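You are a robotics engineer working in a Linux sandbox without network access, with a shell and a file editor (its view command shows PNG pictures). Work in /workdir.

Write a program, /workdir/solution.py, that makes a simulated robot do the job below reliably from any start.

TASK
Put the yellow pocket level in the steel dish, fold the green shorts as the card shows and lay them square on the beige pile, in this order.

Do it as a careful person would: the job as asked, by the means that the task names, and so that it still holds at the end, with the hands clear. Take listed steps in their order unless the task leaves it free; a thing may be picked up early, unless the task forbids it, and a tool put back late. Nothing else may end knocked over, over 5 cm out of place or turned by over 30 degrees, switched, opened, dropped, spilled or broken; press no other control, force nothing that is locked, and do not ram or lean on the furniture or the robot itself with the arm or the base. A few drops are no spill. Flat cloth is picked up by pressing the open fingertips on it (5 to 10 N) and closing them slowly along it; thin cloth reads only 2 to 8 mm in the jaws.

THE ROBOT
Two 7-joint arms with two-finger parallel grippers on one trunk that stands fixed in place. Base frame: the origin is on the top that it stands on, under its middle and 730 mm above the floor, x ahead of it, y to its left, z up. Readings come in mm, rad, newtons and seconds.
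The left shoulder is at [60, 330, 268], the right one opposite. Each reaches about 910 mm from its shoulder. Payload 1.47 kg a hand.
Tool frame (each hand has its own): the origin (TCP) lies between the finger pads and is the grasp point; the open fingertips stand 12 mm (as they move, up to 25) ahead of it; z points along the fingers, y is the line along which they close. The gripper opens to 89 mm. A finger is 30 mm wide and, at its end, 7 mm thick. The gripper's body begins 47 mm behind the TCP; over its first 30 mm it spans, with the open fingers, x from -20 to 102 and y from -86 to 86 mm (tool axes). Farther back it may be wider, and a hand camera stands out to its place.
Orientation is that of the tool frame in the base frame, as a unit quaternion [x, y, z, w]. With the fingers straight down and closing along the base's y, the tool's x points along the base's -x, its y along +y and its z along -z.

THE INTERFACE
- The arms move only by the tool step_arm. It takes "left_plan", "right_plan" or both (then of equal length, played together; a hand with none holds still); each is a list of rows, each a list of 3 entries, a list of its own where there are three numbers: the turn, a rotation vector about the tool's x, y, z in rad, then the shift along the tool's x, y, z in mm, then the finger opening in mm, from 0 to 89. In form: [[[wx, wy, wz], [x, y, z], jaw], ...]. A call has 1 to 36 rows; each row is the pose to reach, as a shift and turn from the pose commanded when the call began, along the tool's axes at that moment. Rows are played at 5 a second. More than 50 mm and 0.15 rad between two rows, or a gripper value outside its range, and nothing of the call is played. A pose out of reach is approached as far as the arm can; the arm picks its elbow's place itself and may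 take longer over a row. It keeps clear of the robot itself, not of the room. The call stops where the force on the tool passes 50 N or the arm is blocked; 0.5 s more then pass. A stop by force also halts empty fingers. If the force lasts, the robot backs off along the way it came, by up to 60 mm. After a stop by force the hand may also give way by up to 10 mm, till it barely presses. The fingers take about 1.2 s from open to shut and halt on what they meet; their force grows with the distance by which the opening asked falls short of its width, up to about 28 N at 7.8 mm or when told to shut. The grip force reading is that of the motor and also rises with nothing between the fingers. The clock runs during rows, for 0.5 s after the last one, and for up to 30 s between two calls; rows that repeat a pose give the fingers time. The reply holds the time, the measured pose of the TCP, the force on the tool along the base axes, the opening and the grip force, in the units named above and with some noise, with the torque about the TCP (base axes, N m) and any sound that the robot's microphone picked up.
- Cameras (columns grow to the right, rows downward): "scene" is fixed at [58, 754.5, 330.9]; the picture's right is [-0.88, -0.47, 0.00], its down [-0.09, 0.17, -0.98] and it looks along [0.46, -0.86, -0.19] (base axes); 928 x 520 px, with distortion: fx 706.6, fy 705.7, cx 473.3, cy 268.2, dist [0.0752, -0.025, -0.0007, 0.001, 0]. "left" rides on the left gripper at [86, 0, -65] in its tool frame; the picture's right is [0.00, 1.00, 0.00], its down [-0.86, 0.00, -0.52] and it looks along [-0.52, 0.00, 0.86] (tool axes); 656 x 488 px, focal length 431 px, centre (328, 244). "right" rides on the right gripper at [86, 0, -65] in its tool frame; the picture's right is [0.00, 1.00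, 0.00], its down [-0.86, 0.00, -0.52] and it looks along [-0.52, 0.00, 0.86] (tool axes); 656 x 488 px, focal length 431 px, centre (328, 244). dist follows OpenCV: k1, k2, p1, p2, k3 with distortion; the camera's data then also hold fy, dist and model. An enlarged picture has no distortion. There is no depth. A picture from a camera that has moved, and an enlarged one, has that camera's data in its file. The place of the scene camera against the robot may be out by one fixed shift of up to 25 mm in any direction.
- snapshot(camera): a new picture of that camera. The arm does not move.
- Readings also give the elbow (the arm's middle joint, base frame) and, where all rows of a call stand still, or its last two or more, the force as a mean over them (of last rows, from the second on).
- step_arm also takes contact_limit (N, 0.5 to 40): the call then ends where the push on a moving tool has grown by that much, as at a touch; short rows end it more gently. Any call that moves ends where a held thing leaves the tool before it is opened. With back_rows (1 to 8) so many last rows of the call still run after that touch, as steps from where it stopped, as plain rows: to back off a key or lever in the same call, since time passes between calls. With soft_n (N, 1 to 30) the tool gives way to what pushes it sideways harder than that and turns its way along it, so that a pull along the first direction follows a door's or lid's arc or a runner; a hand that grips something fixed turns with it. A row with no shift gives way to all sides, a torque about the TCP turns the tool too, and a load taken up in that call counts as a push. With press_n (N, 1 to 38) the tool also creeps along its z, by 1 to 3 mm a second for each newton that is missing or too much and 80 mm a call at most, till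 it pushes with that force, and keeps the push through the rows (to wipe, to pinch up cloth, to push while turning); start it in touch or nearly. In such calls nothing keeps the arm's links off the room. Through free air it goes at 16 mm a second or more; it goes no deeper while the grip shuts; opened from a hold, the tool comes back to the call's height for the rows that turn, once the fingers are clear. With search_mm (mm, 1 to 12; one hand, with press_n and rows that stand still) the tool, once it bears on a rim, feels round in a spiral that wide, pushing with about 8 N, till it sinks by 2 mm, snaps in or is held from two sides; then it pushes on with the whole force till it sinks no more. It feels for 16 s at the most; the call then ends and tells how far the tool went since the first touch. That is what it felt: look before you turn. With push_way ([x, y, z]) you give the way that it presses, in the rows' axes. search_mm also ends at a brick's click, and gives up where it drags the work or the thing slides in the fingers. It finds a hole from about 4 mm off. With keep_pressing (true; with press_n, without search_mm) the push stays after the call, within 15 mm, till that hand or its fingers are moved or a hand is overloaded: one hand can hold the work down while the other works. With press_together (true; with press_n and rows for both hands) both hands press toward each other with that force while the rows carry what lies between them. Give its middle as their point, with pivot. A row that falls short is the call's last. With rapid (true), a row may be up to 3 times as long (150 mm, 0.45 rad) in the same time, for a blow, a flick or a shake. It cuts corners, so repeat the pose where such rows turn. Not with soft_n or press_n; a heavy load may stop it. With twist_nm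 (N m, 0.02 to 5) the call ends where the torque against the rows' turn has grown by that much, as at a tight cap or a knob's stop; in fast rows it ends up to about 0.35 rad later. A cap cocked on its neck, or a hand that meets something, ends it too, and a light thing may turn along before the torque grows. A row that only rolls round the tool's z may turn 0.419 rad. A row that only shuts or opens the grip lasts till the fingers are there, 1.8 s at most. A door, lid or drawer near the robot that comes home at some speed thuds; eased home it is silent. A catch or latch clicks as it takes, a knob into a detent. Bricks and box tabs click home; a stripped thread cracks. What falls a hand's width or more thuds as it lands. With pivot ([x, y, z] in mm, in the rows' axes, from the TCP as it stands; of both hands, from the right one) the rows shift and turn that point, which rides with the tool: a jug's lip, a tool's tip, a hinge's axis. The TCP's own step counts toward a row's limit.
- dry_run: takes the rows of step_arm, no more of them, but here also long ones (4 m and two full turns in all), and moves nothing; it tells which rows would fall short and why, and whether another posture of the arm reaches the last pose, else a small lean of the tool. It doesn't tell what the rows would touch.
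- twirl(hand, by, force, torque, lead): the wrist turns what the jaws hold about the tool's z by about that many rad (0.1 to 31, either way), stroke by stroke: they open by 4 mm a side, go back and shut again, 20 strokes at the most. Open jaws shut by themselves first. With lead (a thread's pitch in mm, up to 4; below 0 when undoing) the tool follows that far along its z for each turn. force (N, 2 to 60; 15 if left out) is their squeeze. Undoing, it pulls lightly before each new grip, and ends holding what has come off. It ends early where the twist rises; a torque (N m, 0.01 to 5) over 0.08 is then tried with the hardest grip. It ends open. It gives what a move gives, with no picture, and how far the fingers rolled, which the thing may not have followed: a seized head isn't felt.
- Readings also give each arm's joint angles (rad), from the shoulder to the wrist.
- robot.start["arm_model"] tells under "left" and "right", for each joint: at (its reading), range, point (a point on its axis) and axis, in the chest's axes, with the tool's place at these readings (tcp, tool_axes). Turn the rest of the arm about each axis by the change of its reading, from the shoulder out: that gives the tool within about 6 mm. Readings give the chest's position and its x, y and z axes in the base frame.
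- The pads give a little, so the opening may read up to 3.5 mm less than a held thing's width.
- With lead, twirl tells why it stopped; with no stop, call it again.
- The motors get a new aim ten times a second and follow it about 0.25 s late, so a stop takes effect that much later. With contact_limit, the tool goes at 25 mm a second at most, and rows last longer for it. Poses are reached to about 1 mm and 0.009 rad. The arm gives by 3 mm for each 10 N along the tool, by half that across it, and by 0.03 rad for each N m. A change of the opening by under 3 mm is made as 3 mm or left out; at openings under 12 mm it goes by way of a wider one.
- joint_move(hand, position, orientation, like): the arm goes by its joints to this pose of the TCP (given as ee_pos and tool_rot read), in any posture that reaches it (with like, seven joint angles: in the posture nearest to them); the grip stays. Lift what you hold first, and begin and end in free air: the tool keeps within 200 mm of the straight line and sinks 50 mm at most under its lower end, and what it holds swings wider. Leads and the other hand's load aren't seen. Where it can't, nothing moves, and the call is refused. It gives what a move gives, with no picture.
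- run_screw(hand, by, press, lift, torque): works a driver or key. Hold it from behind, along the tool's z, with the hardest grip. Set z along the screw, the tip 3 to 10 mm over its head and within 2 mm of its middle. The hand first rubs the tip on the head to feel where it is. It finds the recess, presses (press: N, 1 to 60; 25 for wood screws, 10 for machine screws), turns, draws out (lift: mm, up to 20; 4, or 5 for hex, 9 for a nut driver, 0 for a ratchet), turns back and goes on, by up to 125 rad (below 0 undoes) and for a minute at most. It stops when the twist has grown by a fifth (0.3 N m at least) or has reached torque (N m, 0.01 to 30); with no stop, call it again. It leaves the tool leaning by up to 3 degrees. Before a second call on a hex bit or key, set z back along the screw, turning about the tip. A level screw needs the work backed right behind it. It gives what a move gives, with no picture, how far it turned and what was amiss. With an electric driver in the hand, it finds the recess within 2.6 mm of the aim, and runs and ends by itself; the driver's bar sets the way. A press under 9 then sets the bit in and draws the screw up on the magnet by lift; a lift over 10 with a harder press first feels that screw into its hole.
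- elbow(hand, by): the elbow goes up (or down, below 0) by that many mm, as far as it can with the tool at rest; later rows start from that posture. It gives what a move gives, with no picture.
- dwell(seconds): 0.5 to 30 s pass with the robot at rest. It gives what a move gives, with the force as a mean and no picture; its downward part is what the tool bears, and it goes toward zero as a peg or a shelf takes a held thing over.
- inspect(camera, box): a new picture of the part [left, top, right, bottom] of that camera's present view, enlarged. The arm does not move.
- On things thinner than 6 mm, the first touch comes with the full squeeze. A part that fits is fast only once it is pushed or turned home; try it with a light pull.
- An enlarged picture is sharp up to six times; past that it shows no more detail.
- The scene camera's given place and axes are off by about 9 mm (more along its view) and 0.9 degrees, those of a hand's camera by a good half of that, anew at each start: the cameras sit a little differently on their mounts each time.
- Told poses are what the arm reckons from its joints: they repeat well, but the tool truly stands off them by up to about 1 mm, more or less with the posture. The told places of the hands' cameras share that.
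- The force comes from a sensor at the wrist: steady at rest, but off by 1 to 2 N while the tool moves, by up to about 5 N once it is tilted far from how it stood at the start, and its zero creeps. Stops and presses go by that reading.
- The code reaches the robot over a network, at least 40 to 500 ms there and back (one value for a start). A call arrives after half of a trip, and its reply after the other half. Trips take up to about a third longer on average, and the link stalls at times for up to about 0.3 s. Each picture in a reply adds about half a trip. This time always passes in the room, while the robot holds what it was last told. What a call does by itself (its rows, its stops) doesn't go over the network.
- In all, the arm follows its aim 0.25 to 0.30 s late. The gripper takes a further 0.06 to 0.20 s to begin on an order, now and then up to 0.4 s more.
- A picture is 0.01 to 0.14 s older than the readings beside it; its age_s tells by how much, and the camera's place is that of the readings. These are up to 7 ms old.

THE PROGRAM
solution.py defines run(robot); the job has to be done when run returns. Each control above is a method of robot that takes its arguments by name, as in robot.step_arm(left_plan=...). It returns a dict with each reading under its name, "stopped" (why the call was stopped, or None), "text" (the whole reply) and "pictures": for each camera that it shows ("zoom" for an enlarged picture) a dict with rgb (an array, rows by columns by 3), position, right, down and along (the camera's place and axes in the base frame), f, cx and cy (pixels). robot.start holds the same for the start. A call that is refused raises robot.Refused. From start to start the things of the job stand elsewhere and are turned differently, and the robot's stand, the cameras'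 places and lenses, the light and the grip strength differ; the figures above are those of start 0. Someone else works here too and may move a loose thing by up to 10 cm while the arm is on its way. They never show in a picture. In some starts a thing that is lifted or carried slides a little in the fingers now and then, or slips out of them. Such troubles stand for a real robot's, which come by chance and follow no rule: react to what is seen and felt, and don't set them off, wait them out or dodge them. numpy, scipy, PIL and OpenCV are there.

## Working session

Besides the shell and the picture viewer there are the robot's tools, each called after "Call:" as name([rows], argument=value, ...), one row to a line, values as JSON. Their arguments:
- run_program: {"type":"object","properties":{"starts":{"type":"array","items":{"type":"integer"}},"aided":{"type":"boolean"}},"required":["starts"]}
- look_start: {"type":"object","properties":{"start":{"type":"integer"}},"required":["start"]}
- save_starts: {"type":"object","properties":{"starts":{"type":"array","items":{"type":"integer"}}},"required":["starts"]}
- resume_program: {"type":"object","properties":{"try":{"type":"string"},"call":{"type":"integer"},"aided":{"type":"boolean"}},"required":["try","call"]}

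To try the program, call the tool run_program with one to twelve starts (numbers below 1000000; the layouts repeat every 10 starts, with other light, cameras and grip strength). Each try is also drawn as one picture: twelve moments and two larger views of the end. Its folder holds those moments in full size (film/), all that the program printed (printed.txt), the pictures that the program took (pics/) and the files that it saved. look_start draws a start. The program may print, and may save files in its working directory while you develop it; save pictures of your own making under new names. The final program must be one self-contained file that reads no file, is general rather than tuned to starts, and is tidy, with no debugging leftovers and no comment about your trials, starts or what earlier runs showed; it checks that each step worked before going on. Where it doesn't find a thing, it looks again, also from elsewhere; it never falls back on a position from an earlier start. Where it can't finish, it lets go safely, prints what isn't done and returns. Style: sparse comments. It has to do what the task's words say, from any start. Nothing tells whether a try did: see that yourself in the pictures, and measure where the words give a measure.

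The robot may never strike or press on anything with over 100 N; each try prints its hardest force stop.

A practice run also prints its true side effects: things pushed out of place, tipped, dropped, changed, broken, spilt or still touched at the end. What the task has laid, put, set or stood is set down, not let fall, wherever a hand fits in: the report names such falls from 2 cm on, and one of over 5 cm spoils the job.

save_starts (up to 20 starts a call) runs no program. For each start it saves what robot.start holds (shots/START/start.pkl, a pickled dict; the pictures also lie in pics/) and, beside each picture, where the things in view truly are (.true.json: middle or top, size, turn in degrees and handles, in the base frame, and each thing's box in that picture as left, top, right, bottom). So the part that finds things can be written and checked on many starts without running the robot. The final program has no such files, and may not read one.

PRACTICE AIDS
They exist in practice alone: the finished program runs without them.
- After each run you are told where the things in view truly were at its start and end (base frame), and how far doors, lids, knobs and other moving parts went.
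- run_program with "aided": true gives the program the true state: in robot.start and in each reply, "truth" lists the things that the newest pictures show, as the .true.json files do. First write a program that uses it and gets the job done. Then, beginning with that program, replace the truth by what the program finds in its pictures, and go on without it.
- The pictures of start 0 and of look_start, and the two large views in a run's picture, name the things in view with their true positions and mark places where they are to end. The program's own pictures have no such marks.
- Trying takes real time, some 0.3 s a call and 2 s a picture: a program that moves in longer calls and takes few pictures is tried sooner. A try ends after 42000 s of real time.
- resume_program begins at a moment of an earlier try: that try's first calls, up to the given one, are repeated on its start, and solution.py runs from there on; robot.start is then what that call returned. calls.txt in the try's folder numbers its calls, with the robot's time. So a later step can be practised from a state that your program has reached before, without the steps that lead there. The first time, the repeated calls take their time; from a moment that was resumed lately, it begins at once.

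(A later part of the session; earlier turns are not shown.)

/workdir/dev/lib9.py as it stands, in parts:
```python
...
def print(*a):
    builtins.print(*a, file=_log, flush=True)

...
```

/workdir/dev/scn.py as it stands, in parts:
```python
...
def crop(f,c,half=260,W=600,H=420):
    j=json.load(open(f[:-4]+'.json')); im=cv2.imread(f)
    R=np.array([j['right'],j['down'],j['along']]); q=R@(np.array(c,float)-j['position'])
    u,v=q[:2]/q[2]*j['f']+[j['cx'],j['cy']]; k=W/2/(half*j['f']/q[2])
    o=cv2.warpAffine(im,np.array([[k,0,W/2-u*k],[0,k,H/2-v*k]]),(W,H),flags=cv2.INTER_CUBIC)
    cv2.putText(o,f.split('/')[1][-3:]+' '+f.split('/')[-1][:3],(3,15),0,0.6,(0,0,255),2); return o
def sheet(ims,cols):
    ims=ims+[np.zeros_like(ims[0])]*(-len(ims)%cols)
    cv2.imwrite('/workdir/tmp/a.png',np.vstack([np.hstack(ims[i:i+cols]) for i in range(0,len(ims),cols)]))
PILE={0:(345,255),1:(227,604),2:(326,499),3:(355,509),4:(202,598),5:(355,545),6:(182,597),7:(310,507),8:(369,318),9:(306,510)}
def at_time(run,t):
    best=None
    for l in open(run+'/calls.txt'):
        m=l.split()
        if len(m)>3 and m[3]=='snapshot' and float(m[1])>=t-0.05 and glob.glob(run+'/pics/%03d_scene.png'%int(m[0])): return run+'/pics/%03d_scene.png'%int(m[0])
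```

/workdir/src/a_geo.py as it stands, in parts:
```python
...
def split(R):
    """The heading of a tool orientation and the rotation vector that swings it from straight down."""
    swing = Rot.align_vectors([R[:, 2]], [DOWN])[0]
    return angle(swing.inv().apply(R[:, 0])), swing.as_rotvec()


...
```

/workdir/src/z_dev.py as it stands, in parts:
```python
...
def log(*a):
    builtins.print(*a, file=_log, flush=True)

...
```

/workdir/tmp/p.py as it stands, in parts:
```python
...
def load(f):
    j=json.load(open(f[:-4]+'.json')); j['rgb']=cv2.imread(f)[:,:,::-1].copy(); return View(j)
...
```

```bash
cd /workdir; cat dev/scn.py; for s in 169 176 166 175; do ls runs/036_start$s/pics/*scene.png | tr '\n' ' ' | sed 's/runs[^ ]*pics\///g'; echo;  sed -n '/^leg on leg/,/^folded/p' runs/036_start$s/log.txt | grep "T green" | cut -c1-200; done
```

```text
import cv2,json,numpy as np,sys,glob,re
def crop(f,c,half=260,W=600,H=420):
    j=json.load(open(f[:-4]+'.json')); im=cv2.imread(f)
    R=np.array([j['right'],j['down'],j['along']]); q=R@(np.array(c,float)-j['position'])
    u,v=q[:2]/q[2]*j['f']+[j['cx'],j['cy']]; k=W/2/(half*j['f']/q[2])
    o=cv2.warpAffine(im,np.array([[k,0,W/2-u*k],[0,k,H/2-v*k]]),(W,H),flags=cv2.INTER_CUBIC)
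    cv2.putText(o,f.split('/')[1][-3:]+' '+f.split('/')[-1][:3],(3,15),0,0.6,(0,0,255),2); return o
def sheet(ims,cols):
    ims=ims+[np.zeros_like(ims[0])]*(-len(ims)%cols)
    cv2.imwrite('/workdir/tmp/a.png',np.vstack([np.hstack(ims[i:i+cols]) for i in range(0,len(ims),cols)]))
PILE={0:(345,255),1:(227,604),2:(326,499),3:(355,509),4:(202,598),5:(355,545),6:(182,597),7:(310,507),8:(369,318),9:(306,510)}
def at_time(run,t):
    best=None
    for l in open(run+'/calls.txt'):
        m=l.split()
        if len(m)>3 and m[3]=='snapshot' and float(m[1])>=t-0.05 and glob.glob(run+'/pics/%03d_scene.png'%int(m[0])): return run+'/pics/%03d_scene.png'%int(m[0])
000_scene.png 080_scene.png 102_scene.png 127_scene.png 160_scene.png 185_scene.png 187_scene.png 
      T green work s centre=[463,587,176] own_corners=[[425,673,1],[432,453,135],[514,470,92],[441,692,31]] top_z=340 lies_open=0.13
      T green work s centre=[311,577,42] own_corners=[[429,672,1],[324,409,34],[421,461,48],[435,722,34]] top_z=81 lies_open=0.36
      T green work s centre=[301,587,38] own_corners=[[429,672,1],[324,409,34],[409,473,47],[427,727,32]] top_z=70 lies_open=0.39
000_scene.png 079_scene.png 098_scene.png 121_scene.png 155_scene.png 179_scene.png 185_scene.png 192_scene.png 198_scene.png 201_scene.png 204_scene.png 207_scene.png 210_scene.png 
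      T green work s centre=[478,465,173] own_corners=[[426,525,9],[462,306,144],[492,363,64],[478,583,19]] top_z=338 lies_open=0.12
      T green work s centre=[322,464,23] own_corners=[[423,523,2],[323,276,4],[444,363,6],[467,573,6]] top_z=75 lies_open=0.32
      T green work s centre=[186,629,42] own_corners=[[335,590,2],[115,435,12],[254,500,39],[369,653,30]] top_z=70 lies_open=0.36
000_scene.png 077_scene.png 097_scene.png 122_scene.png 155_scene.png 179_scene.png 185_scene.png 192_scene.png 198_scene.png 201_scene.png 204_scene.png 207_scene.png 210_scene.png 
      T green work s centre=[480,419,203] own_corners=[[472,296,112],[427,300,139],[498,369,70],[474,398,56]] top_z=335 lies_open=09
      T green work s centre=[299,426,21] own_corners=[[395,313,6],[301,252,6],[441,379,17],[437,412,3]] top_z=76 lies_open=0.29
      T green work s centre=[165,613,42] own_corners=[[249,476,38],[138,421,32],[290,548,68],[311,558,49]] top_z=84 lies_open=0.33
000_scene.png 096_scene.png 115_scene.png 139_scene.png 172_scene.png 196_scene.png 198_scene.png 208_scene.png 214_scene.png 217_scene.png 220_scene.png 223_scene.png 226_scene.png 
      T green work s centre=[555,399,210] own_corners=[[553,309,117],[541,292,141],[593,332,89],[568,357,92]] top_z=339 lies_open=09
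      T green work s centre=[371,399,32] own_corners=[[416,319,2],[382,277,2],[509,335,19],[484,349,9]] top_z=77 lies_open=0.26
      T green work s centre=[316,526,36] own_corners=[[369,434,1],[336,391,4],[459,475,30],[441,480,9]] top_z=66 lies_open=0.27
```

```bash
cd /workdir; cat > tmp/s2.py <<'E'
exec(open('/workdir/dev/scn.py').read())
ims=[]
for s in (169,176,166,175,161,163,165,162):
    fs=sorted(glob.glob(f'/workdir/runs/036_start{s}/pics/*scene.png'))
    ims.append(crop(fs[4],(480,470,180),240,450,400))
for s in (169,176,166,175):
    fs=sorted(glob.glob(f'/workdir/runs/036_start{s}/pics/*scene.png'))
    ims.append(crop(fs[5],(320,500,60),240,450,400))
sheet(ims,4)
E
python3 tmp/s2.py
```

```text
(no output)
```

View /workdir/tmp/a.png

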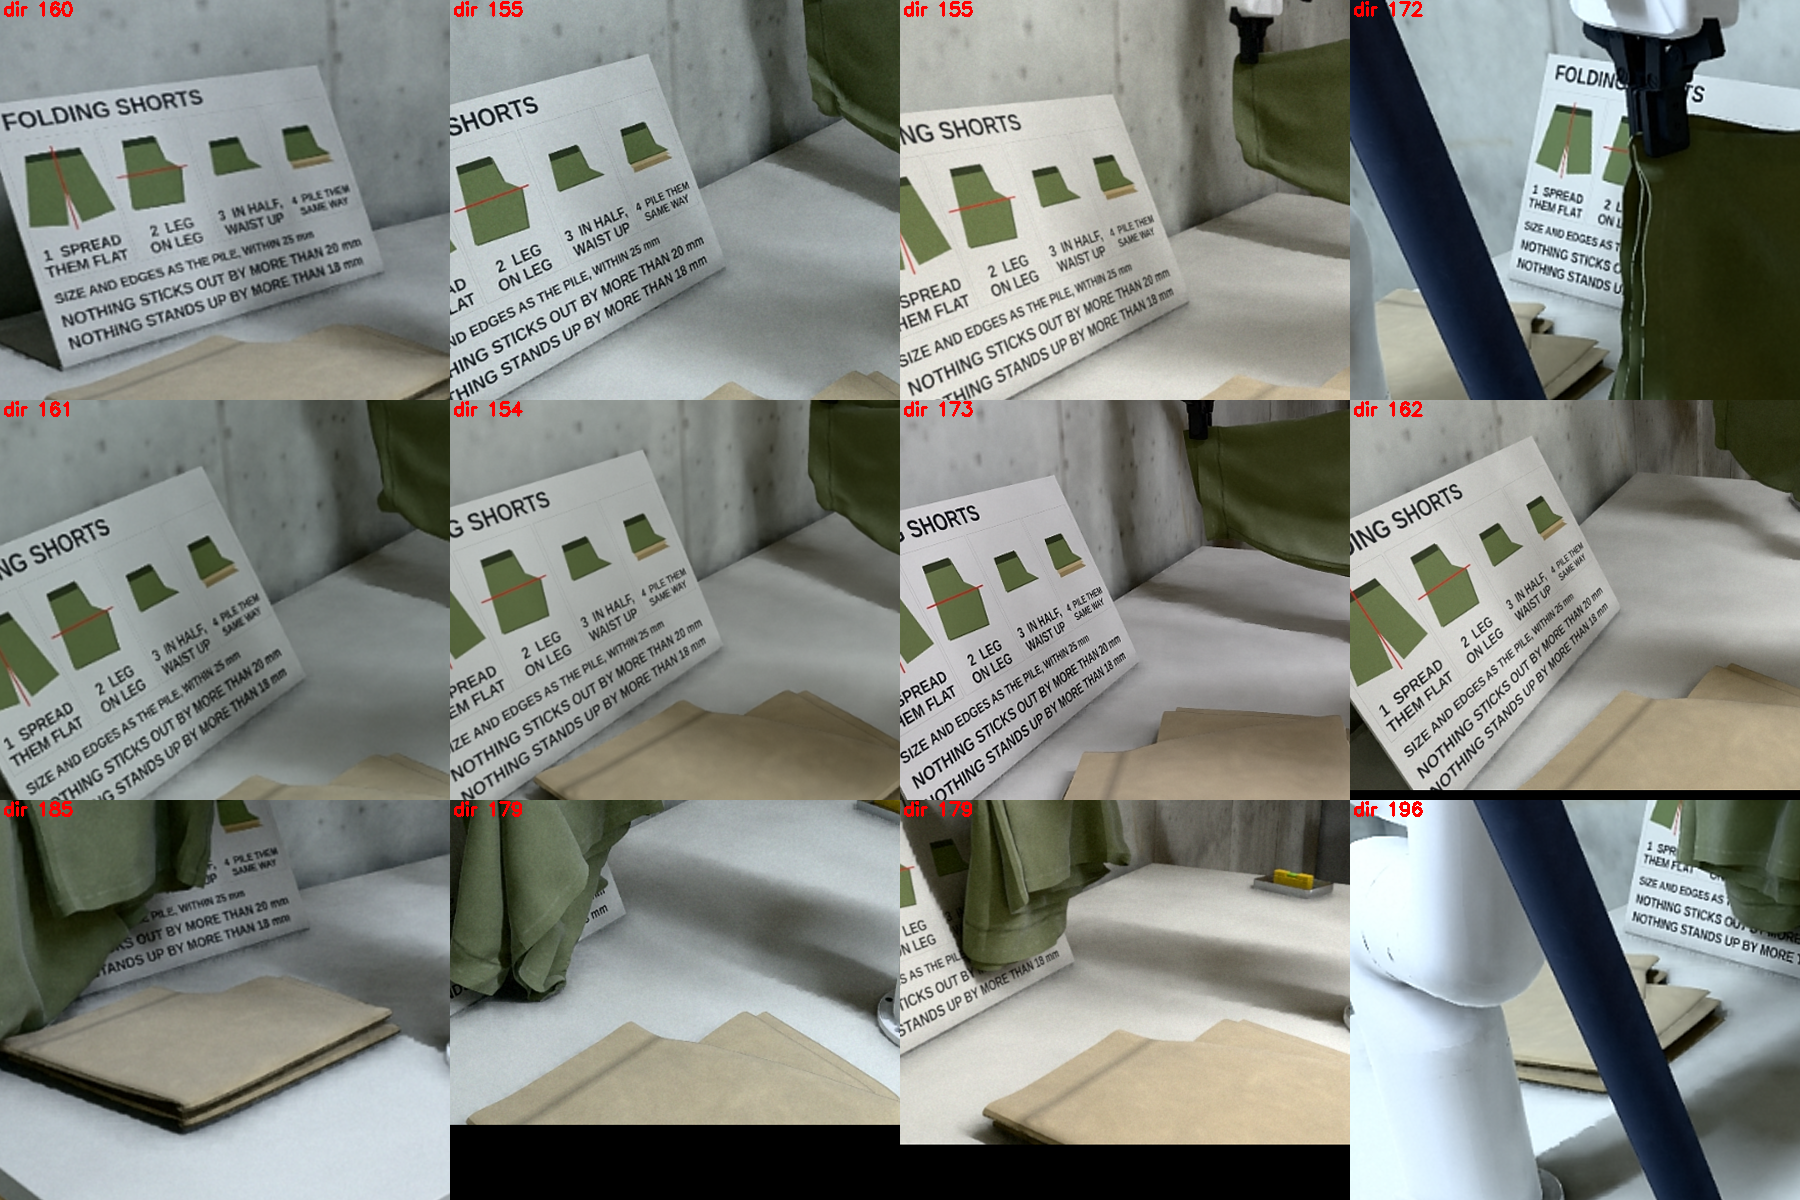

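```bash
cd /workdir; cat > tmp/s2.py <<'E'
exec(open('/workdir/dev/scn.py').read())
ims=[]
for s in (169,176,166,175,161,163,165,162,160,167,168):
    run=f'runs/036_start{s}'
    L=open(run+'/log.txt').read().split('leg on leg')[1]
    m=re.search(r'carried t=([\d.]+) real=\d+ \| l \[(\d+), (\d+)',L)
    ims.append(crop(at_time(run,float(m[1])),(float(m[2]),float(m[3])-90,190),230,450,430))
sheet(ims,4)
E
python3 tmp/s2.py; for s in 169 176 166 161 163 165 162 160 168; do grep -A1 "^== k..D" runs/036_start$s/log.txt | tail -1 | cut -c1-160; grep "^leg on" runs/036_start$s/log.txt;  sed -n '/^leg on leg/,$p' runs/036_start$s/log.txt | grep "touch" | cut -c1-150; done
```

```text
      T green work s centre=[380,-112,9] own_corners=[[139,-4,13],[117,-35,13],[493,-313,41],[483,-302,23]] top_z=50 lies_open=0.47
leg on leg (634,-213,-48.8) length 492 width 268 area 119417 [-184.     1.1 -237.2   -0.7 -268.3    1.8 -281.5   -1.2]
   touch t=266.4 real=4902 | l [440, -30, 22] g76.2 F[-0.9, 0.2, 2.4] | r [284, -157, 23] g76.2 F[-0.5, 0.3, 2.3]
   touch t=267.6 real=4948 | l [440, -30, 21] g76.8 F[-1.5, 0.9, 7.4] | r [285, -157, 22] g76.8 F[-1.3, -0.4, 7.5]
      T green work s centre=[355,98,9] own_corners=[[107,62,11],[105,-5,13],[570,5,11],[547,17,8]] top_z=34 lies_open=0.47
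leg on leg (611,168,-12.0) length 484 width 268 area 113651 [-184.3    1.6 -236.    -1.4 -268.2    2.  -280.2   -3.1]
   touch t=268.8 real=4383 | l [345, 198, 27] g75.9 F[0.1, 0.8, 0.5] | r [294, -4, 22] g75.9 F[0.2, -0.5, 2.2]
   touch t=270.2 real=4435 | l [346, 198, 22] g76.4 F[-0.2, -0.4, 5.9] | r [295, -3, 21] g76.7 F[-1.0, -1.6, 7.3]
      T green work s centre=[361,98,9] own_corners=[[101,44,7],[107,-8,2],[571,21,36],[573,21,11]] top_z=55 lies_open=0.48
leg on leg (611,178,-10.5) length 475 width 269 area 113195 [-189.9   -1.6 -240.1    0.7 -269.1   -2.2 -282.9  -13.8]
   touch t=245.9 real=4085 | l [346, 201, 23] g76.0 F[-0.5, 0.1, 3.0] | r [300, 4, 23] g76.0 F[-0.4, 0.1, 2.2]
   touch t=247.1 real=4140 | l [347, 201, 22] g76.8 F[-1.2, 0.9, 7.9] | r [300, 5, 21] g77.2 F[-0.7, -1.6, 8.7]
      T green work s centre=[350,100,9] own_corners=[[94,42,2],[93,12,12],[561,9,36],[555,8,10]] top_z=48 lies_open=0.46
leg on leg (605,172,-11.9) length 474 width 260 area 111857 [-188.6    0.9 -239.9   -0.7 -259.7    1.  -264.    -5.3]
   touch t=288.4 real=4863 | l [340, 201, 27] g75.8 F[0.1, 0.5, 1.8] | r [294, 18, 24] g75.8 F[-0.3, 0.4, 4.0]
   touch t=289.9 real=4918 | l [340, 200, 23] g75.8 F[-0.2, 0.9, 4.4] | r [294, 18, 22] g77.0 F[-0.1, 0.4, 7.8]
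   touch t=291.4 real=4966 | l [341, 200, 22] g77.0 F[-0.1, 1.2, 7.8] | r [295, 18, 22] g77.0 F[-0.2, -0.1, 8.5]
      T green work s centre=[365,94,9] own_corners=[[118,69,2],[98,0,9],[570,0,20],[579,21,16]] top_z=39 lies_open=0.47
leg on leg (606,186,-6.0) length 483 width 253 area 109845 [-196.9   -4.2 -236.4    2.1 -252.6    0.2 -252.2    2. ]
   touch t=253.1 real=4421 | l [339, 187, 23] g75.6 F[0.3, 0.0, 1.4] | r [313, 6, 23] g75.9 F[-0.6, 0.0, 2.7]
   touch t=254.4 real=4464 | l [340, 187, 21] g76.6 F[-1.4, 0.3, 7.6] | r [313, 6, 21] g77.2 F[-1.0, -1.5, 8.3]
      T green work s centre=[356,105,8] own_corners=[[91,67,2],[119,-16,16],[573,20,8],[562,38,1]] top_z=35 lies_open=0.5
leg on leg (613,187,-10.1) length 493 width 269 area 118532 [-187.3    2.6 -237.7    0.4 -268.5   -1.  -289.4   -7.4]
   touch t=304.4 real=5027 | l [346, 208, 23] g76.0 F[-0.1, 0.0, 2.1] | r [306, 11, 22] g76.3 F[-0.1, 1.0, 2.7]
   touch t=306.3 real=5086 | l [346, 208, 21] g76.7 F[-0.2, 0.1, 7.1] | r [306, 12, 21] g77.8 F[-0.8, 0.2, 7.4]
      T green work s centre=[385,-115,9] own_corners=[[156,-5,3],[130,-40,13],[508,-296,24],[485,-307,7]] top_z=41 lies_open=0.49
leg on leg (635,-220,-50.9) length 491 width 271 area 117861 [-184.     1.7 -242.7   -0.5 -270.9   -2.  -290.8   -8.5]
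   touch t=261.8 real=4738 | l [447, -31, 22] g75.9 F[-0.2, -0.4, 1.9] | r [280, -157, 23] g75.9 F[-0.6, -0.7, 1.5]
   touch t=263.1 real=4779 | l [448, -32, 21] g77.1 F[-1.7, 0.6, 8.3] | r [280, -156, 21] g76.8 F[-1.8, -1.1, 7.7]
      T green work s centre=[380,-126,8] own_corners=[[142,-18,2],[110,-44,9],[493,-321,23],[507,-306,13]] top_z=46 lies_open=0.48
leg on leg (639,-221,-48.4) length 491 width 271 area 118414 [-184.3    1.4 -245.8    1.  -271.3   -3.9 -288.1  -15.1]
   touch t=307.9 real=5778 | l [442, -40, 26] g75.9 F[0.7, -0.7, 0.7] | r [287, -170, 24] g76.4 F[0.6, -0.1, 3.2]
   touch t=309.4 real=5822 | l [443, -41, 21] g77.3 F[-0.6, 0.7, 7.5] | r [287, -170, 22] g76.8 F[-0.6, 0.9, 5.6]
      T green work s centre=[380,-114,10] own_corners=[[133,-42,21],[144,1,2],[494,-298,14],[500,-311,44]] top_z=48 lies_open=0.47
leg on leg (622,-218,-50.7) length 478 width 261 area 108307 [-178.9    1.5 -230.3   -0.2 -260.7   -0.6 -280.3  -22.6]
   touch t=342.0 real=6201 | l [434, -28, 22] g76.0 F[0.1, 1.1, 2.6] | r [281, -144, 23] g76.0 F[-0.1, -0.4, 1.9]
   touch t=343.6 real=6232 | l [435, -29, 21] g77.1 F[-0.9, 2.1, 8.2] | r [281, -144, 21] g76.8 F[-0.6, -0.6, 7.2]Traceback (most recent call last):
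  File "/workdir/tmp/s2.py", line 7, in <module>
    ims.append(crop(at_time(run,float(m[1])),(float(m[2]),float(m[3])-90,190),230,450,430))
               ~~~~^^^^^^^^^^^^^^^^^^^^^^^^^^^^^^^^^^^^^^^^^^^^^^^^^^^^^^^^^^^^^^^^^^^^^^^
  File "<string>", line 3, in crop
TypeError: 'NoneType' object is not subscriptable
```

View /workdir/tmp/a.png

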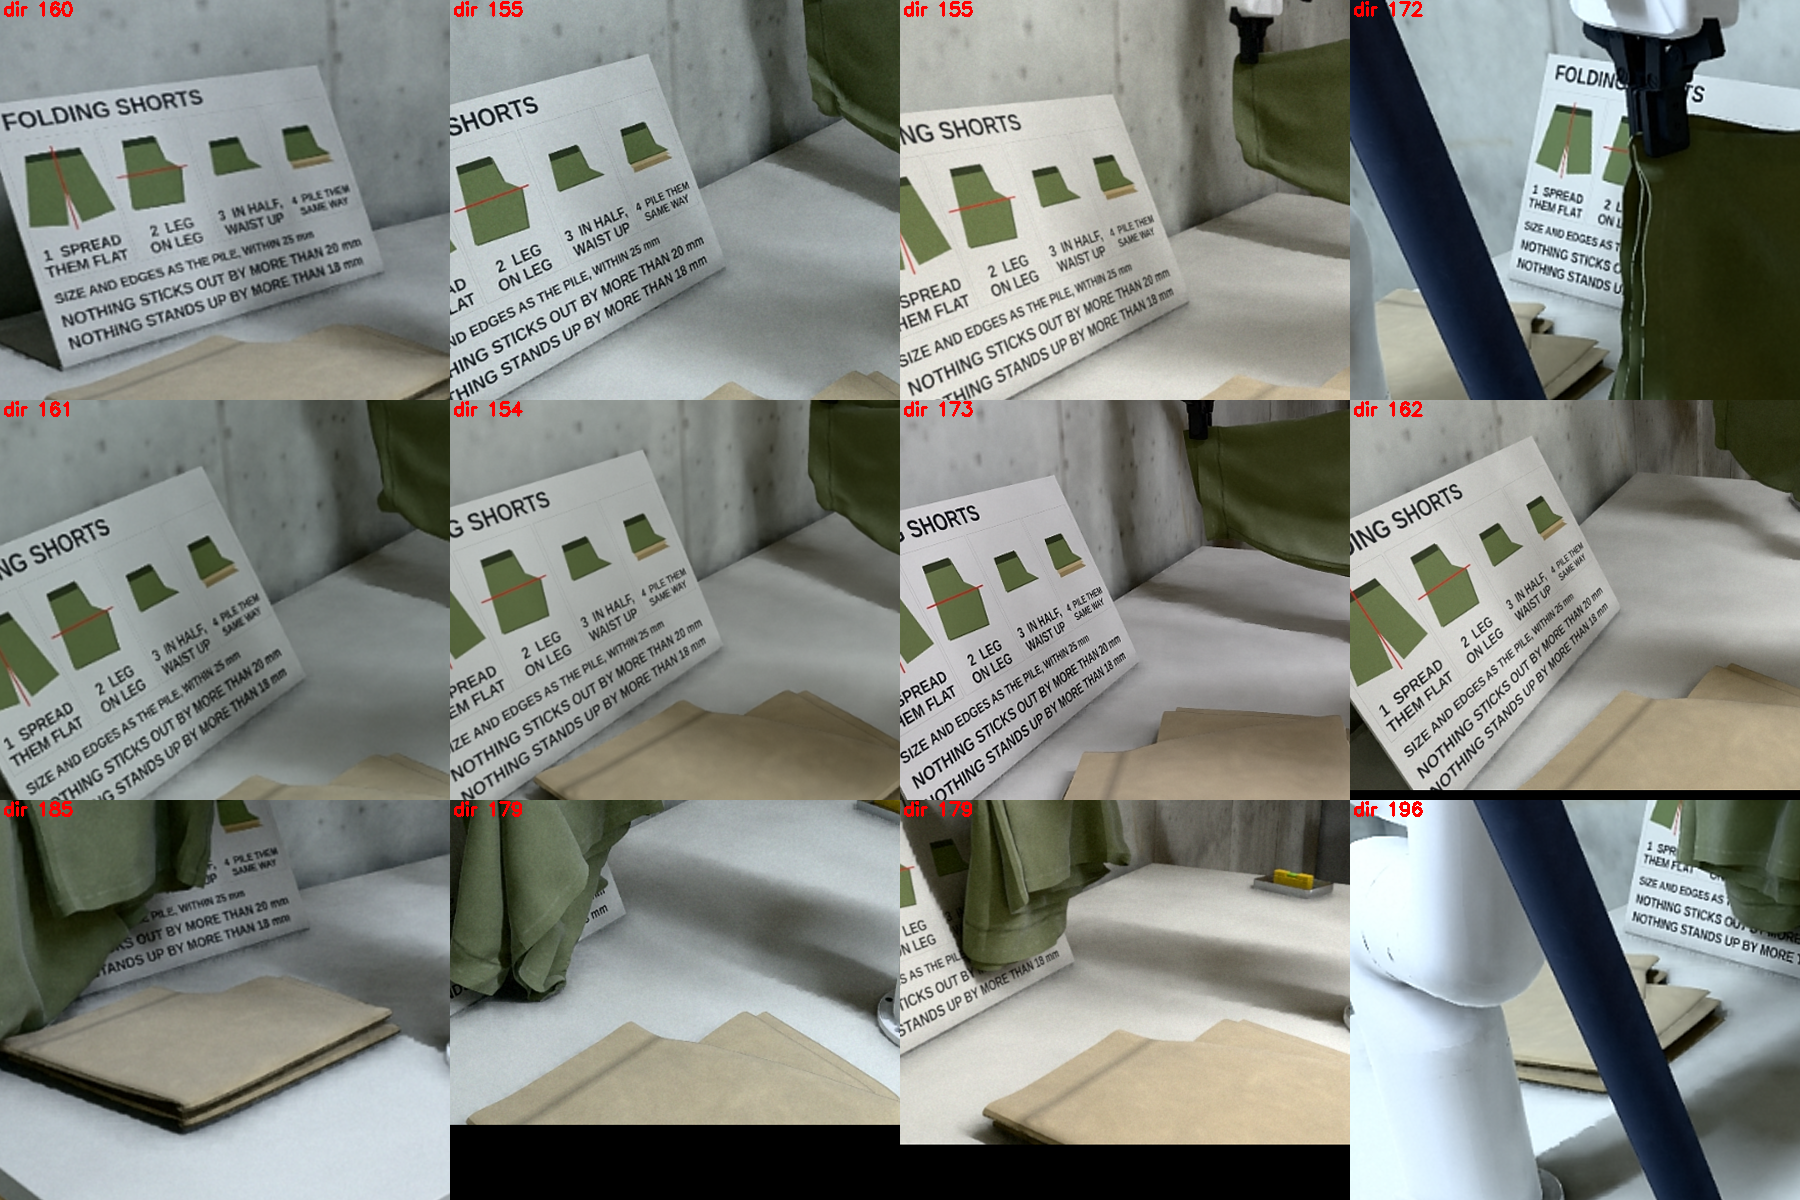

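```bash
cd /workdir; cat > tmp/s2.py <<'E'
exec(open('/workdir/dev/scn.py').read())
ims=[]
for s in (169,176,166,175,161,163,165,162,160,167,168):
    run=f'runs/036_start{s}'
    L=open(run+'/log.txt').read().split('leg on leg')[1]
    m=re.search(r'carried t=([\d.]+) real=\d+ \| l \[(\d+), (\d+)',L)
    ims.append(crop(sorted(glob.glob(run+'/pics/*scene.png'))[5],(float(m[2]),float(m[3])-90,190),200,400,400))
sheet(ims,4)
E
python3 tmp/s2.py
```

```text
(no output)
```

View /workdir/tmp/a.png

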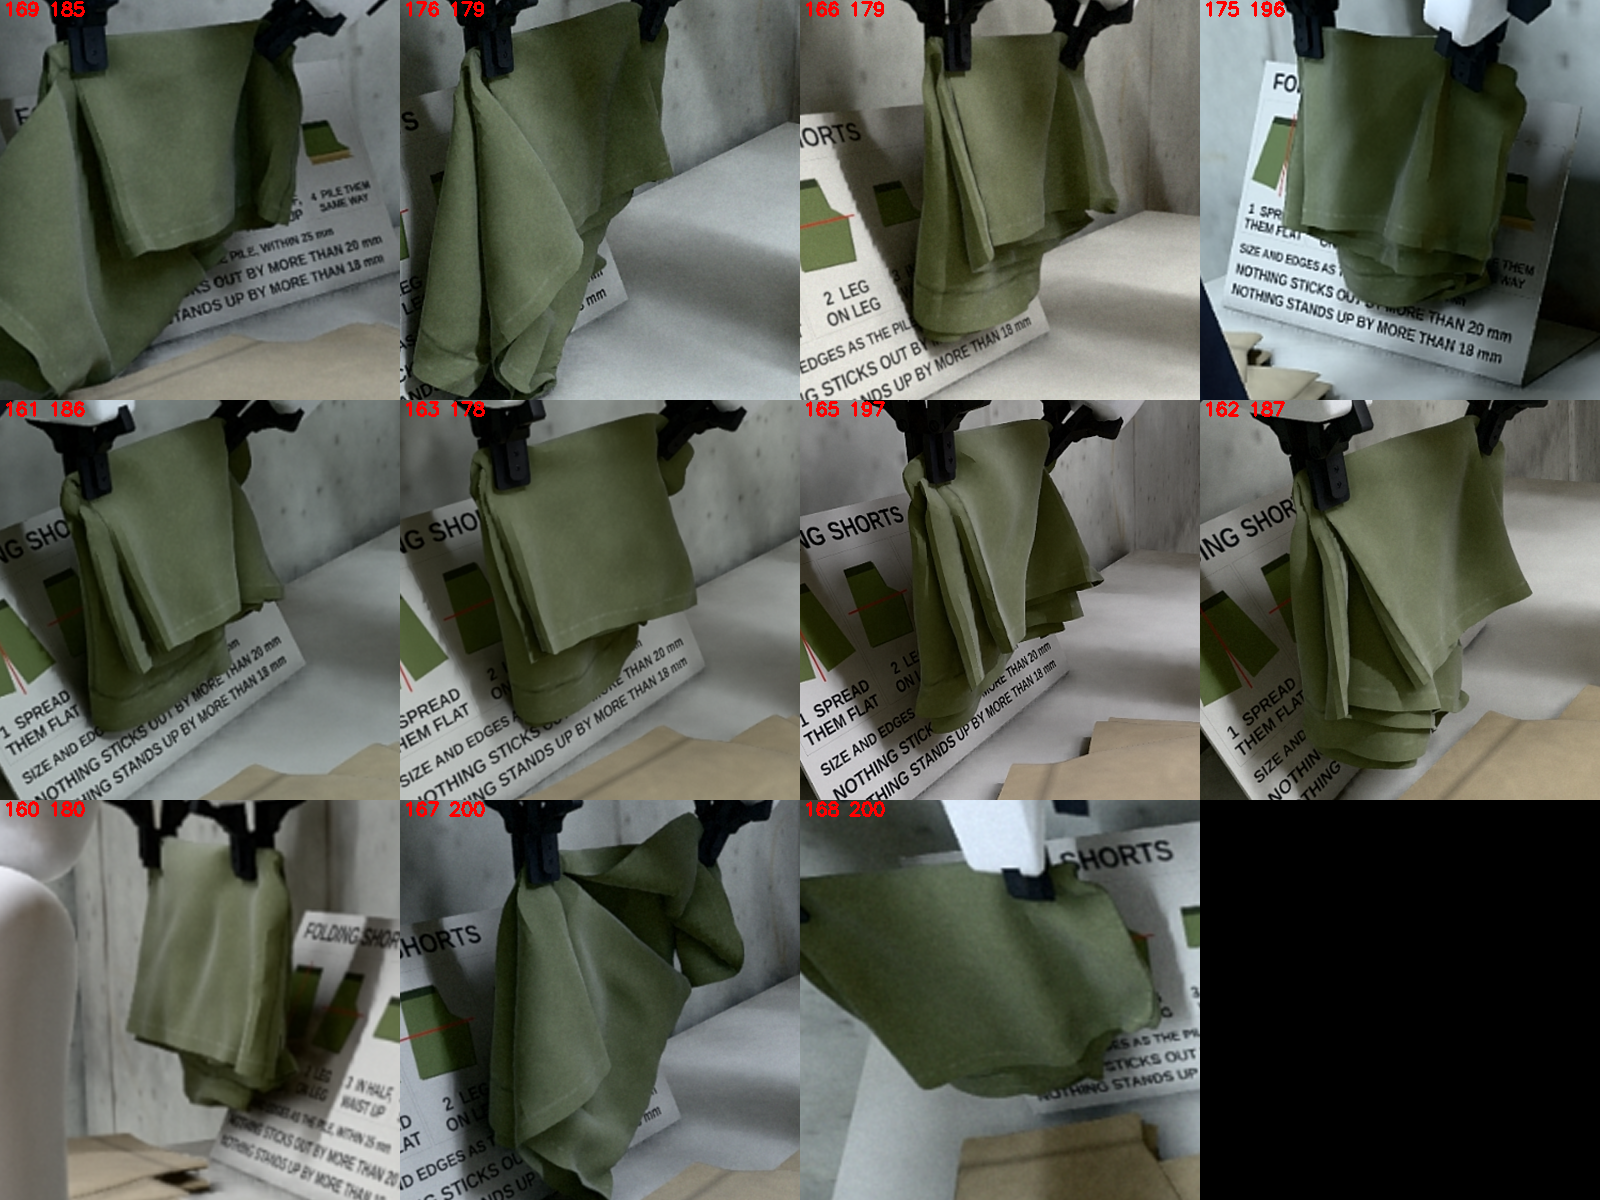

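```bash
cd /workdir; cat > tmp/s2.py <<'E'
exec(open('/workdir/dev/scn.py').read())
ims=[]
for s in (160,161,162,163,165,166,168,176):
    run=f'runs/036_start{s}'
    ims.append(crop(sorted(glob.glob(run+'/pics/*scene.png'))[-1],(*PILE[s%10],45),210,640,330))
sheet(ims,3)
E
python3 tmp/s2.py; ls runs/036_start168/ runs/036_start168/film
```

```text
runs/036_start168/:
calls.txt
film
film.png
k01A.png
k02T.png
k03B.png
k04T.png
k05B.png
k06H.png
k07C.png
k08D.png
k09F.png
k10F.png
log.txt
pics
printed.txt
solution.py

runs/036_start168/film:
00_0s.png
01_29s.png
02_52s.png
03_86s.png
04_118s.png
05_146s.png
06_179s.png
07_227s.png
08_284s.png
09_360s.png
10_393s.png
11_420s.png
```

View /workdir/tmp/a.png

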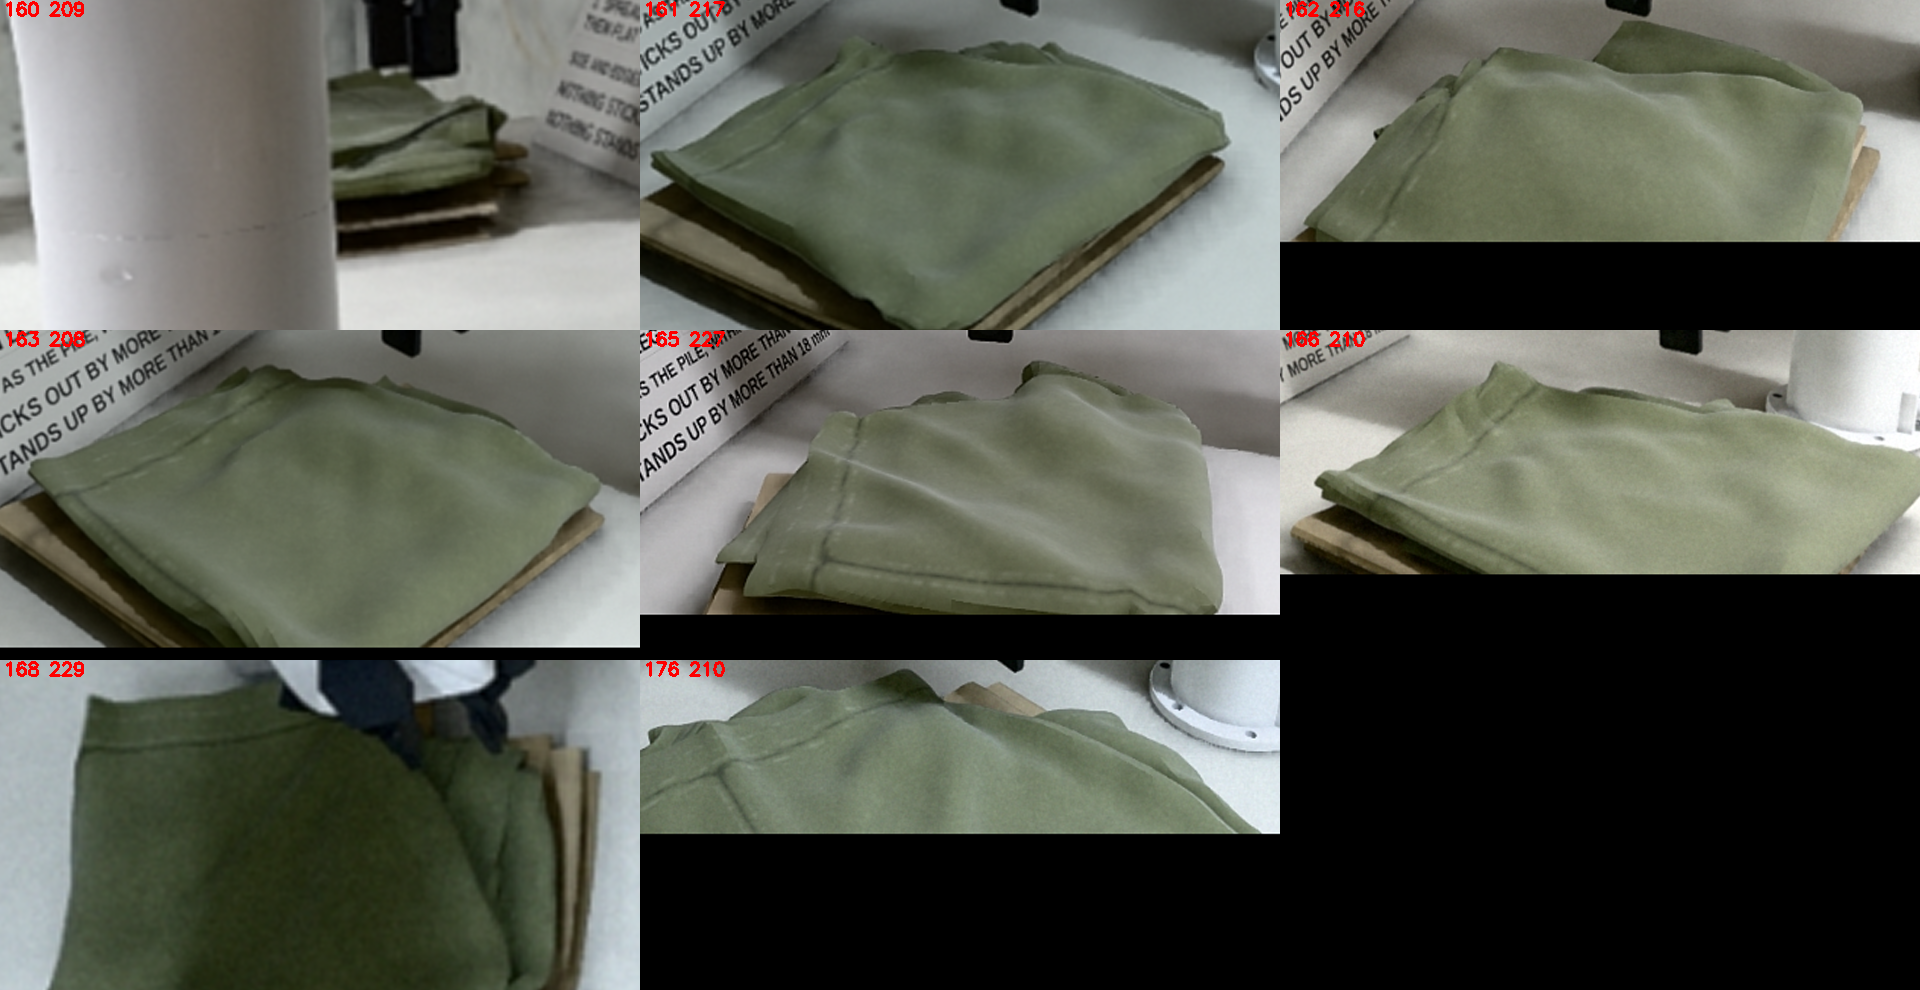

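```bash
cd /workdir; python3 - <<'E'
import json,glob
for f in ['shots/160/pics/000_scene.true.json','shots/161/pics/000_scene.true.json']:
    for t in json.load(open(f)):
        if 'beige' in t['name'] or 'green' in t['name']: print({k:v for k,v in t.items() if k!='box'})
E
grep -A4 "^== k0[7]F" runs/036_start161/log.txt | cut -c1-200; sed -n '/k04H/,/k05T/p' runs/036_start164/log.txt | cut -c1-200 | head; for s in 160 161 162 163 165 166 167 168 169 175 176; do echo $s; grep -A1 "^== k..[C]" runs/036_start$s/log.txt | grep " T " | cut -c20-200; grep "hems\|stroked" runs/036_start$s/log.txt | sed 's/.*hems/hems/' | cut -c1-100| tr '\n' ' '; sed -n '/^spread/,/^leg on/p' runs/036_start$s/log.txt | grep "pinched\|carried" | sed 's/t=[0-9.]* real=[0-9]* //' | sed -n '1p;$p' | cut -c1-140; done
```

```text
== k07F t=333.2 real=6198 area 69085
      T green work s centre=[204,619,44] own_corners=[[265,491,50],[231,472,36],[338,547,72],[332,542,48]] top_z=79 lies_open=0.29
      T folded beige centre=[227,604,24] yaw=-95
folded (121,781,-10.3) miss 5.6 own [13.3 21.8] pile (110,769,-4.9) [14.  30.6] offset [10.2 12.8] box [-0.5  7.1  0.5 -7.1] on pile [-14.2   9.9   4.3   5.2]
      T green work s centre=[204,619,44] own_corners=[[265,491,50],[231,472,36],[338,547,72],[332,542,48]] top_z=79 lies_open=0.29
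== k04H t=156.0 real=2488 area 154377
      T green work s centre=[302,90,12] own_corners=[[177,285,16],[122,-44,7],[500,-109,15],[508,250,17]] top_z=70 lies_open=0.65
   q ('r', [26, 7, 4, 119, -1, 54, -61])
   corner right [ 500.4 -104.3] -> [500.1 -95.1] 5
   touch t=166.2 real=2582 | r [502, -68, 27] g46.4 F[-0.9, -1.4, 7.2]
   pinched t=175.2 real=2818 | r [502, -66, 28] g3.5 F[-2.3, 1.5, 8.0]
   q
   place [245. -90.] -8 cost 2.0
   carried t=183.6 real=2983 | r [199, -416, 300] g3.2 F[0.0, 0.5, -1.1]
   q ('l', [81, -25, 3, 122, -30, 80, 88])
160
s centre=[342,-205,7] own_corners=[[253,35,29],[19,-222,19],[404,-470,4],[610,-213,12]] top_z=35 lies_open=0.71
hems [-444.   56. -452.  -22.]    stroked t=243.5 real=4606 | l [204, -57, 29] g20.7 F[1.2, 1.7, 5.5] hems [-448.   -2. -452.  -20.]    pinched | l [178, -84, 27] g4.4 F[0.6, 1.1, 8.9] | r [499, -320, 30] g6.4 F[-0.5, -0.4, 6.9]
   carried | l [319, 91, 37] g4.8 F[-3.6, -4.8, 11.5] | r [592, -211, 35] g6.0 F[-1.7, -1.6, 8.7]
161
s centre=[358,39,8] own_corners=[[101,166,13],[168,-212,19],[606,-93,9],[542,241,2]] top_z=55 lies_open=0.8
hems [-452.   42. -448.   -8.]    stroked t=225.2 real=4016 | r [174, -6, 28] g19.6 F[0.8, -1.3, 5.1] hems [-450.   40. -450.   26.]    pinched | l [160, 28, 28] g4.4 F[0.4, 0.5, 7.4] | r [562, 72, 29] g7.8 F[0.3, -0.2, 8.2]
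   carried | l [177, 224, 33] g4.1 F[1.3, -1.6, 5.9] | r [582, 166, 31] g6.3 F[-3.0, -1.4, 6.7]
162
s centre=[371,-35,8] own_corners=[[217,217,36],[127,-273,12],[547,-204,5],[595,121,14]] top_z=48 lies_open=0.77
hems [-428.   32. -418.  -40.]    stroked t=210.8 real=3887 | l [171, -16, 28] g19.5 F[0.0, -2.0, 4.8] hems [-430.   36. -422.   18.]    pinched | l [175, 28, 28] g3.6 F[-0.6, 1.5, 11.1] | r [542, -53, 30] g6.0 F[0.2, -0.3, 8.2]
   carried | l [326, 99, 33] g3.9 F[0.4, -0.9, 2.6] | r [584, -189, 32] g5.1 F[-2.6, -1.6, 7.3]
163
s centre=[371,20,7] own_corners=[[140,167,23],[145,-240,3],[581,-159,2],[585,192,12]] top_z=44 lies_open=0.76
hems [-426.   58. -432.  -12.]    stroked t=199.4 real=3482 | l [176, 53, 27] g20.1 F[-0.3, 1.5, 4.0] hems [-434.    0. -436.  -14.]    pinched | l [169, 8, 27] g5.0 F[0.5, 1.1, 8.4] | r [552, 28, 28] g7.3 F[-0.8, 0.1, 8.1]
   carried | l [185, 224, 33] g5.3 F[0.2, -0.9, 2.2] | r [574, 168, 33] g5.6 F[-1.8, -1.3, 7.1]
165
s centre=[348,-15,9] own_corners=[[149,210,31],[93,-238,16],[539,-215,4],[579,100,25]] top_z=41 lies_open=0.78
hems [-452.   34. -438.  -20.]    stroked t=229.7 real=3865 | l [150, 0, 40] g20.2 F[-0.1, 0.2, -0.1] hems [-454.   32. -442.  -16.]    stroked t=244.2 real=4051 | l [148, -1, 33] g20.5 F[-0.1, 0.2, 0.0] hems [-454.   32. -440.  -12.]    pinched | l [158, 22, 28] g4.3 F[0.0, 0.1, 7.1] | r [543, -44, 29] g6.5 F[-0.7, -0.8, 7.2]
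   carried | l [175, 225, 33] g3.6 F[1.4, -2.8, 7.3] | r [583, 167, 34] g5.0 F[-1.6, -0.9, 6.4]
166
s centre=[394,44,6] own_corners=[[157,322,9],[165,-230,3],[607,-123,19],[604,203,10]] top_z=40 lies_open=0.89
hems [-440.   66. -444.    4.]    stroked t=190.3 real=3187 | l [193, 71, 28] g20.7 F[0.6, 1.6, 4.4] hems [-440.   16. -444.    8.]    pinched | l [194, 27, 28] g4.4 F[0.4, -0.4, 6.0] | r [584, 41, 30] g6.8 F[-1.0, -1.8, 8.0]
   carried | l [182, 224, 32] g4.8 F[0.0, -1.3, 4.9] | r [577, 168, 33] g6.5 F[-1.3, -1.9, 6.6]
167
s centre=[394,53,7] own_corners=[[167,287,1],[168,-208,2],[611,-126,8],[615,225,14]] top_z=40 lies_open=0.88
hems [-462.   28. -454.  -40.]    stroked t=232.2 real=3690 | l [190, 38, 28] g19.5 F[0.3, -2.4, 4.7] hems [-464.   28. -458.   16.]    pinched | l [188, 82, 27] g3.2 F[-1.1, 0.7, 9.9] | r [594, 55, 28] g10.2 F[-1.1, -0.6, 8.3]
   carried | l [172, 226, 31] g3.5 F[0.5, -0.7, 0.8] | r [585, 166, 32] g9.9 F[-0.9, -1.9, 5.7]
168
s centre=[365,-170,11] own_corners=[[103,-253,8],[274,59,9],[613,-164,5],[444,-436,16]] top_z=51 lies_open=0.78
hems [-438.   42. -438.  -12.]    stroked t=273.6 real=5192 | l [204, -73, 28] g20.0 F[-1.0, -0.8, 4.5] hems [-448.   42. -442.   28.]    pinched | l [219, -33, 27] g4.3 F[1.0, 0.9, 7.6] | r [519, -285, 29] g7.2 F[-1.1, 1.7, 8.7]
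   carried | l [315, 111, 32] g4.3 F[0.5, -1.0, 1.1] | r [594, -200, 31] g5.2 F[-2.4, 0.1, 4.9]
169
s centre=[372,-51,7] own_corners=[[208,221,1],[115,-267,2],[565,-266,18],[603,76,10]] top_z=47 lies_open=0.88
hems [-438.   58. -442.  -10.]    stroked t=209.8 real=3941 | l [176, -11, 28] g19.8 F[0.3, 2.1, 4.8] hems [-440.    8. -442.   -8.]    pinched | l [167, -49, 28] g4.8 F[0.9, 1.4, 8.0] | r [558, -86, 29] g9.6 F[-1.5, 0.3, 7.3]
   carried | l [320, 104, 33] g3.5 F[-0.1, -1.6, 3.3] | r [591, -196, 34] g5.1 F[-1.0, -1.4, 7.4]
175
s centre=[366,-4,8] own_corners=[[165,169,16],[99,-214,10],[546,-214,9],[588,120,8]] top_z=45 lies_open=0.78
hems [-436.   80. -444.   18.]    stroked t=229.7 real=3661 | l [176, 62, 30] g19.5 F[1.5, 2.4, 4.2] hems [-442.   38. -450.   18.]    pinched | l [168, 24, 29] g3.8 F[0.7, 1.7, 7.9] | r [556, -41, 30] g7.0 F[-0.2, 0.2, 8.2]
   carried | l [181, 224, 32] g3.5 F[-0.1, -1.1, 5.6] | r [578, 167, 34] g6.7 F[-1.8, -1.8, 8.0]
176
s centre=[397,54,5] own_corners=[[176,334,7],[168,-217,12],[608,-133,12],[605,199,19]] top_z=33 lies_open=0.88
hems [-442.   62. -444.   -8.]    stroked t=212.0 real=3498 | l [200, 74, 28] g19.6 F[0.4, 1.9, 4.4] hems [-442.   10. -444.   -6.]    pinched | l [197, 36, 29] g3.9 F[-0.1, 1.9, 8.0] | r [589, 40, 29] g10.4 F[0.4, 0.1, 7.4]
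   carried | l [181, 224, 32] g3.6 F[1.6, -2.0, 4.2] | r [577, 168, 32] g9.5 F[-1.5, -1.7, 7.0]Traceback (most recent call last):
  File "<stdin>", line 4, in <module>
TypeError: string indices must be integers, not 'str'
```

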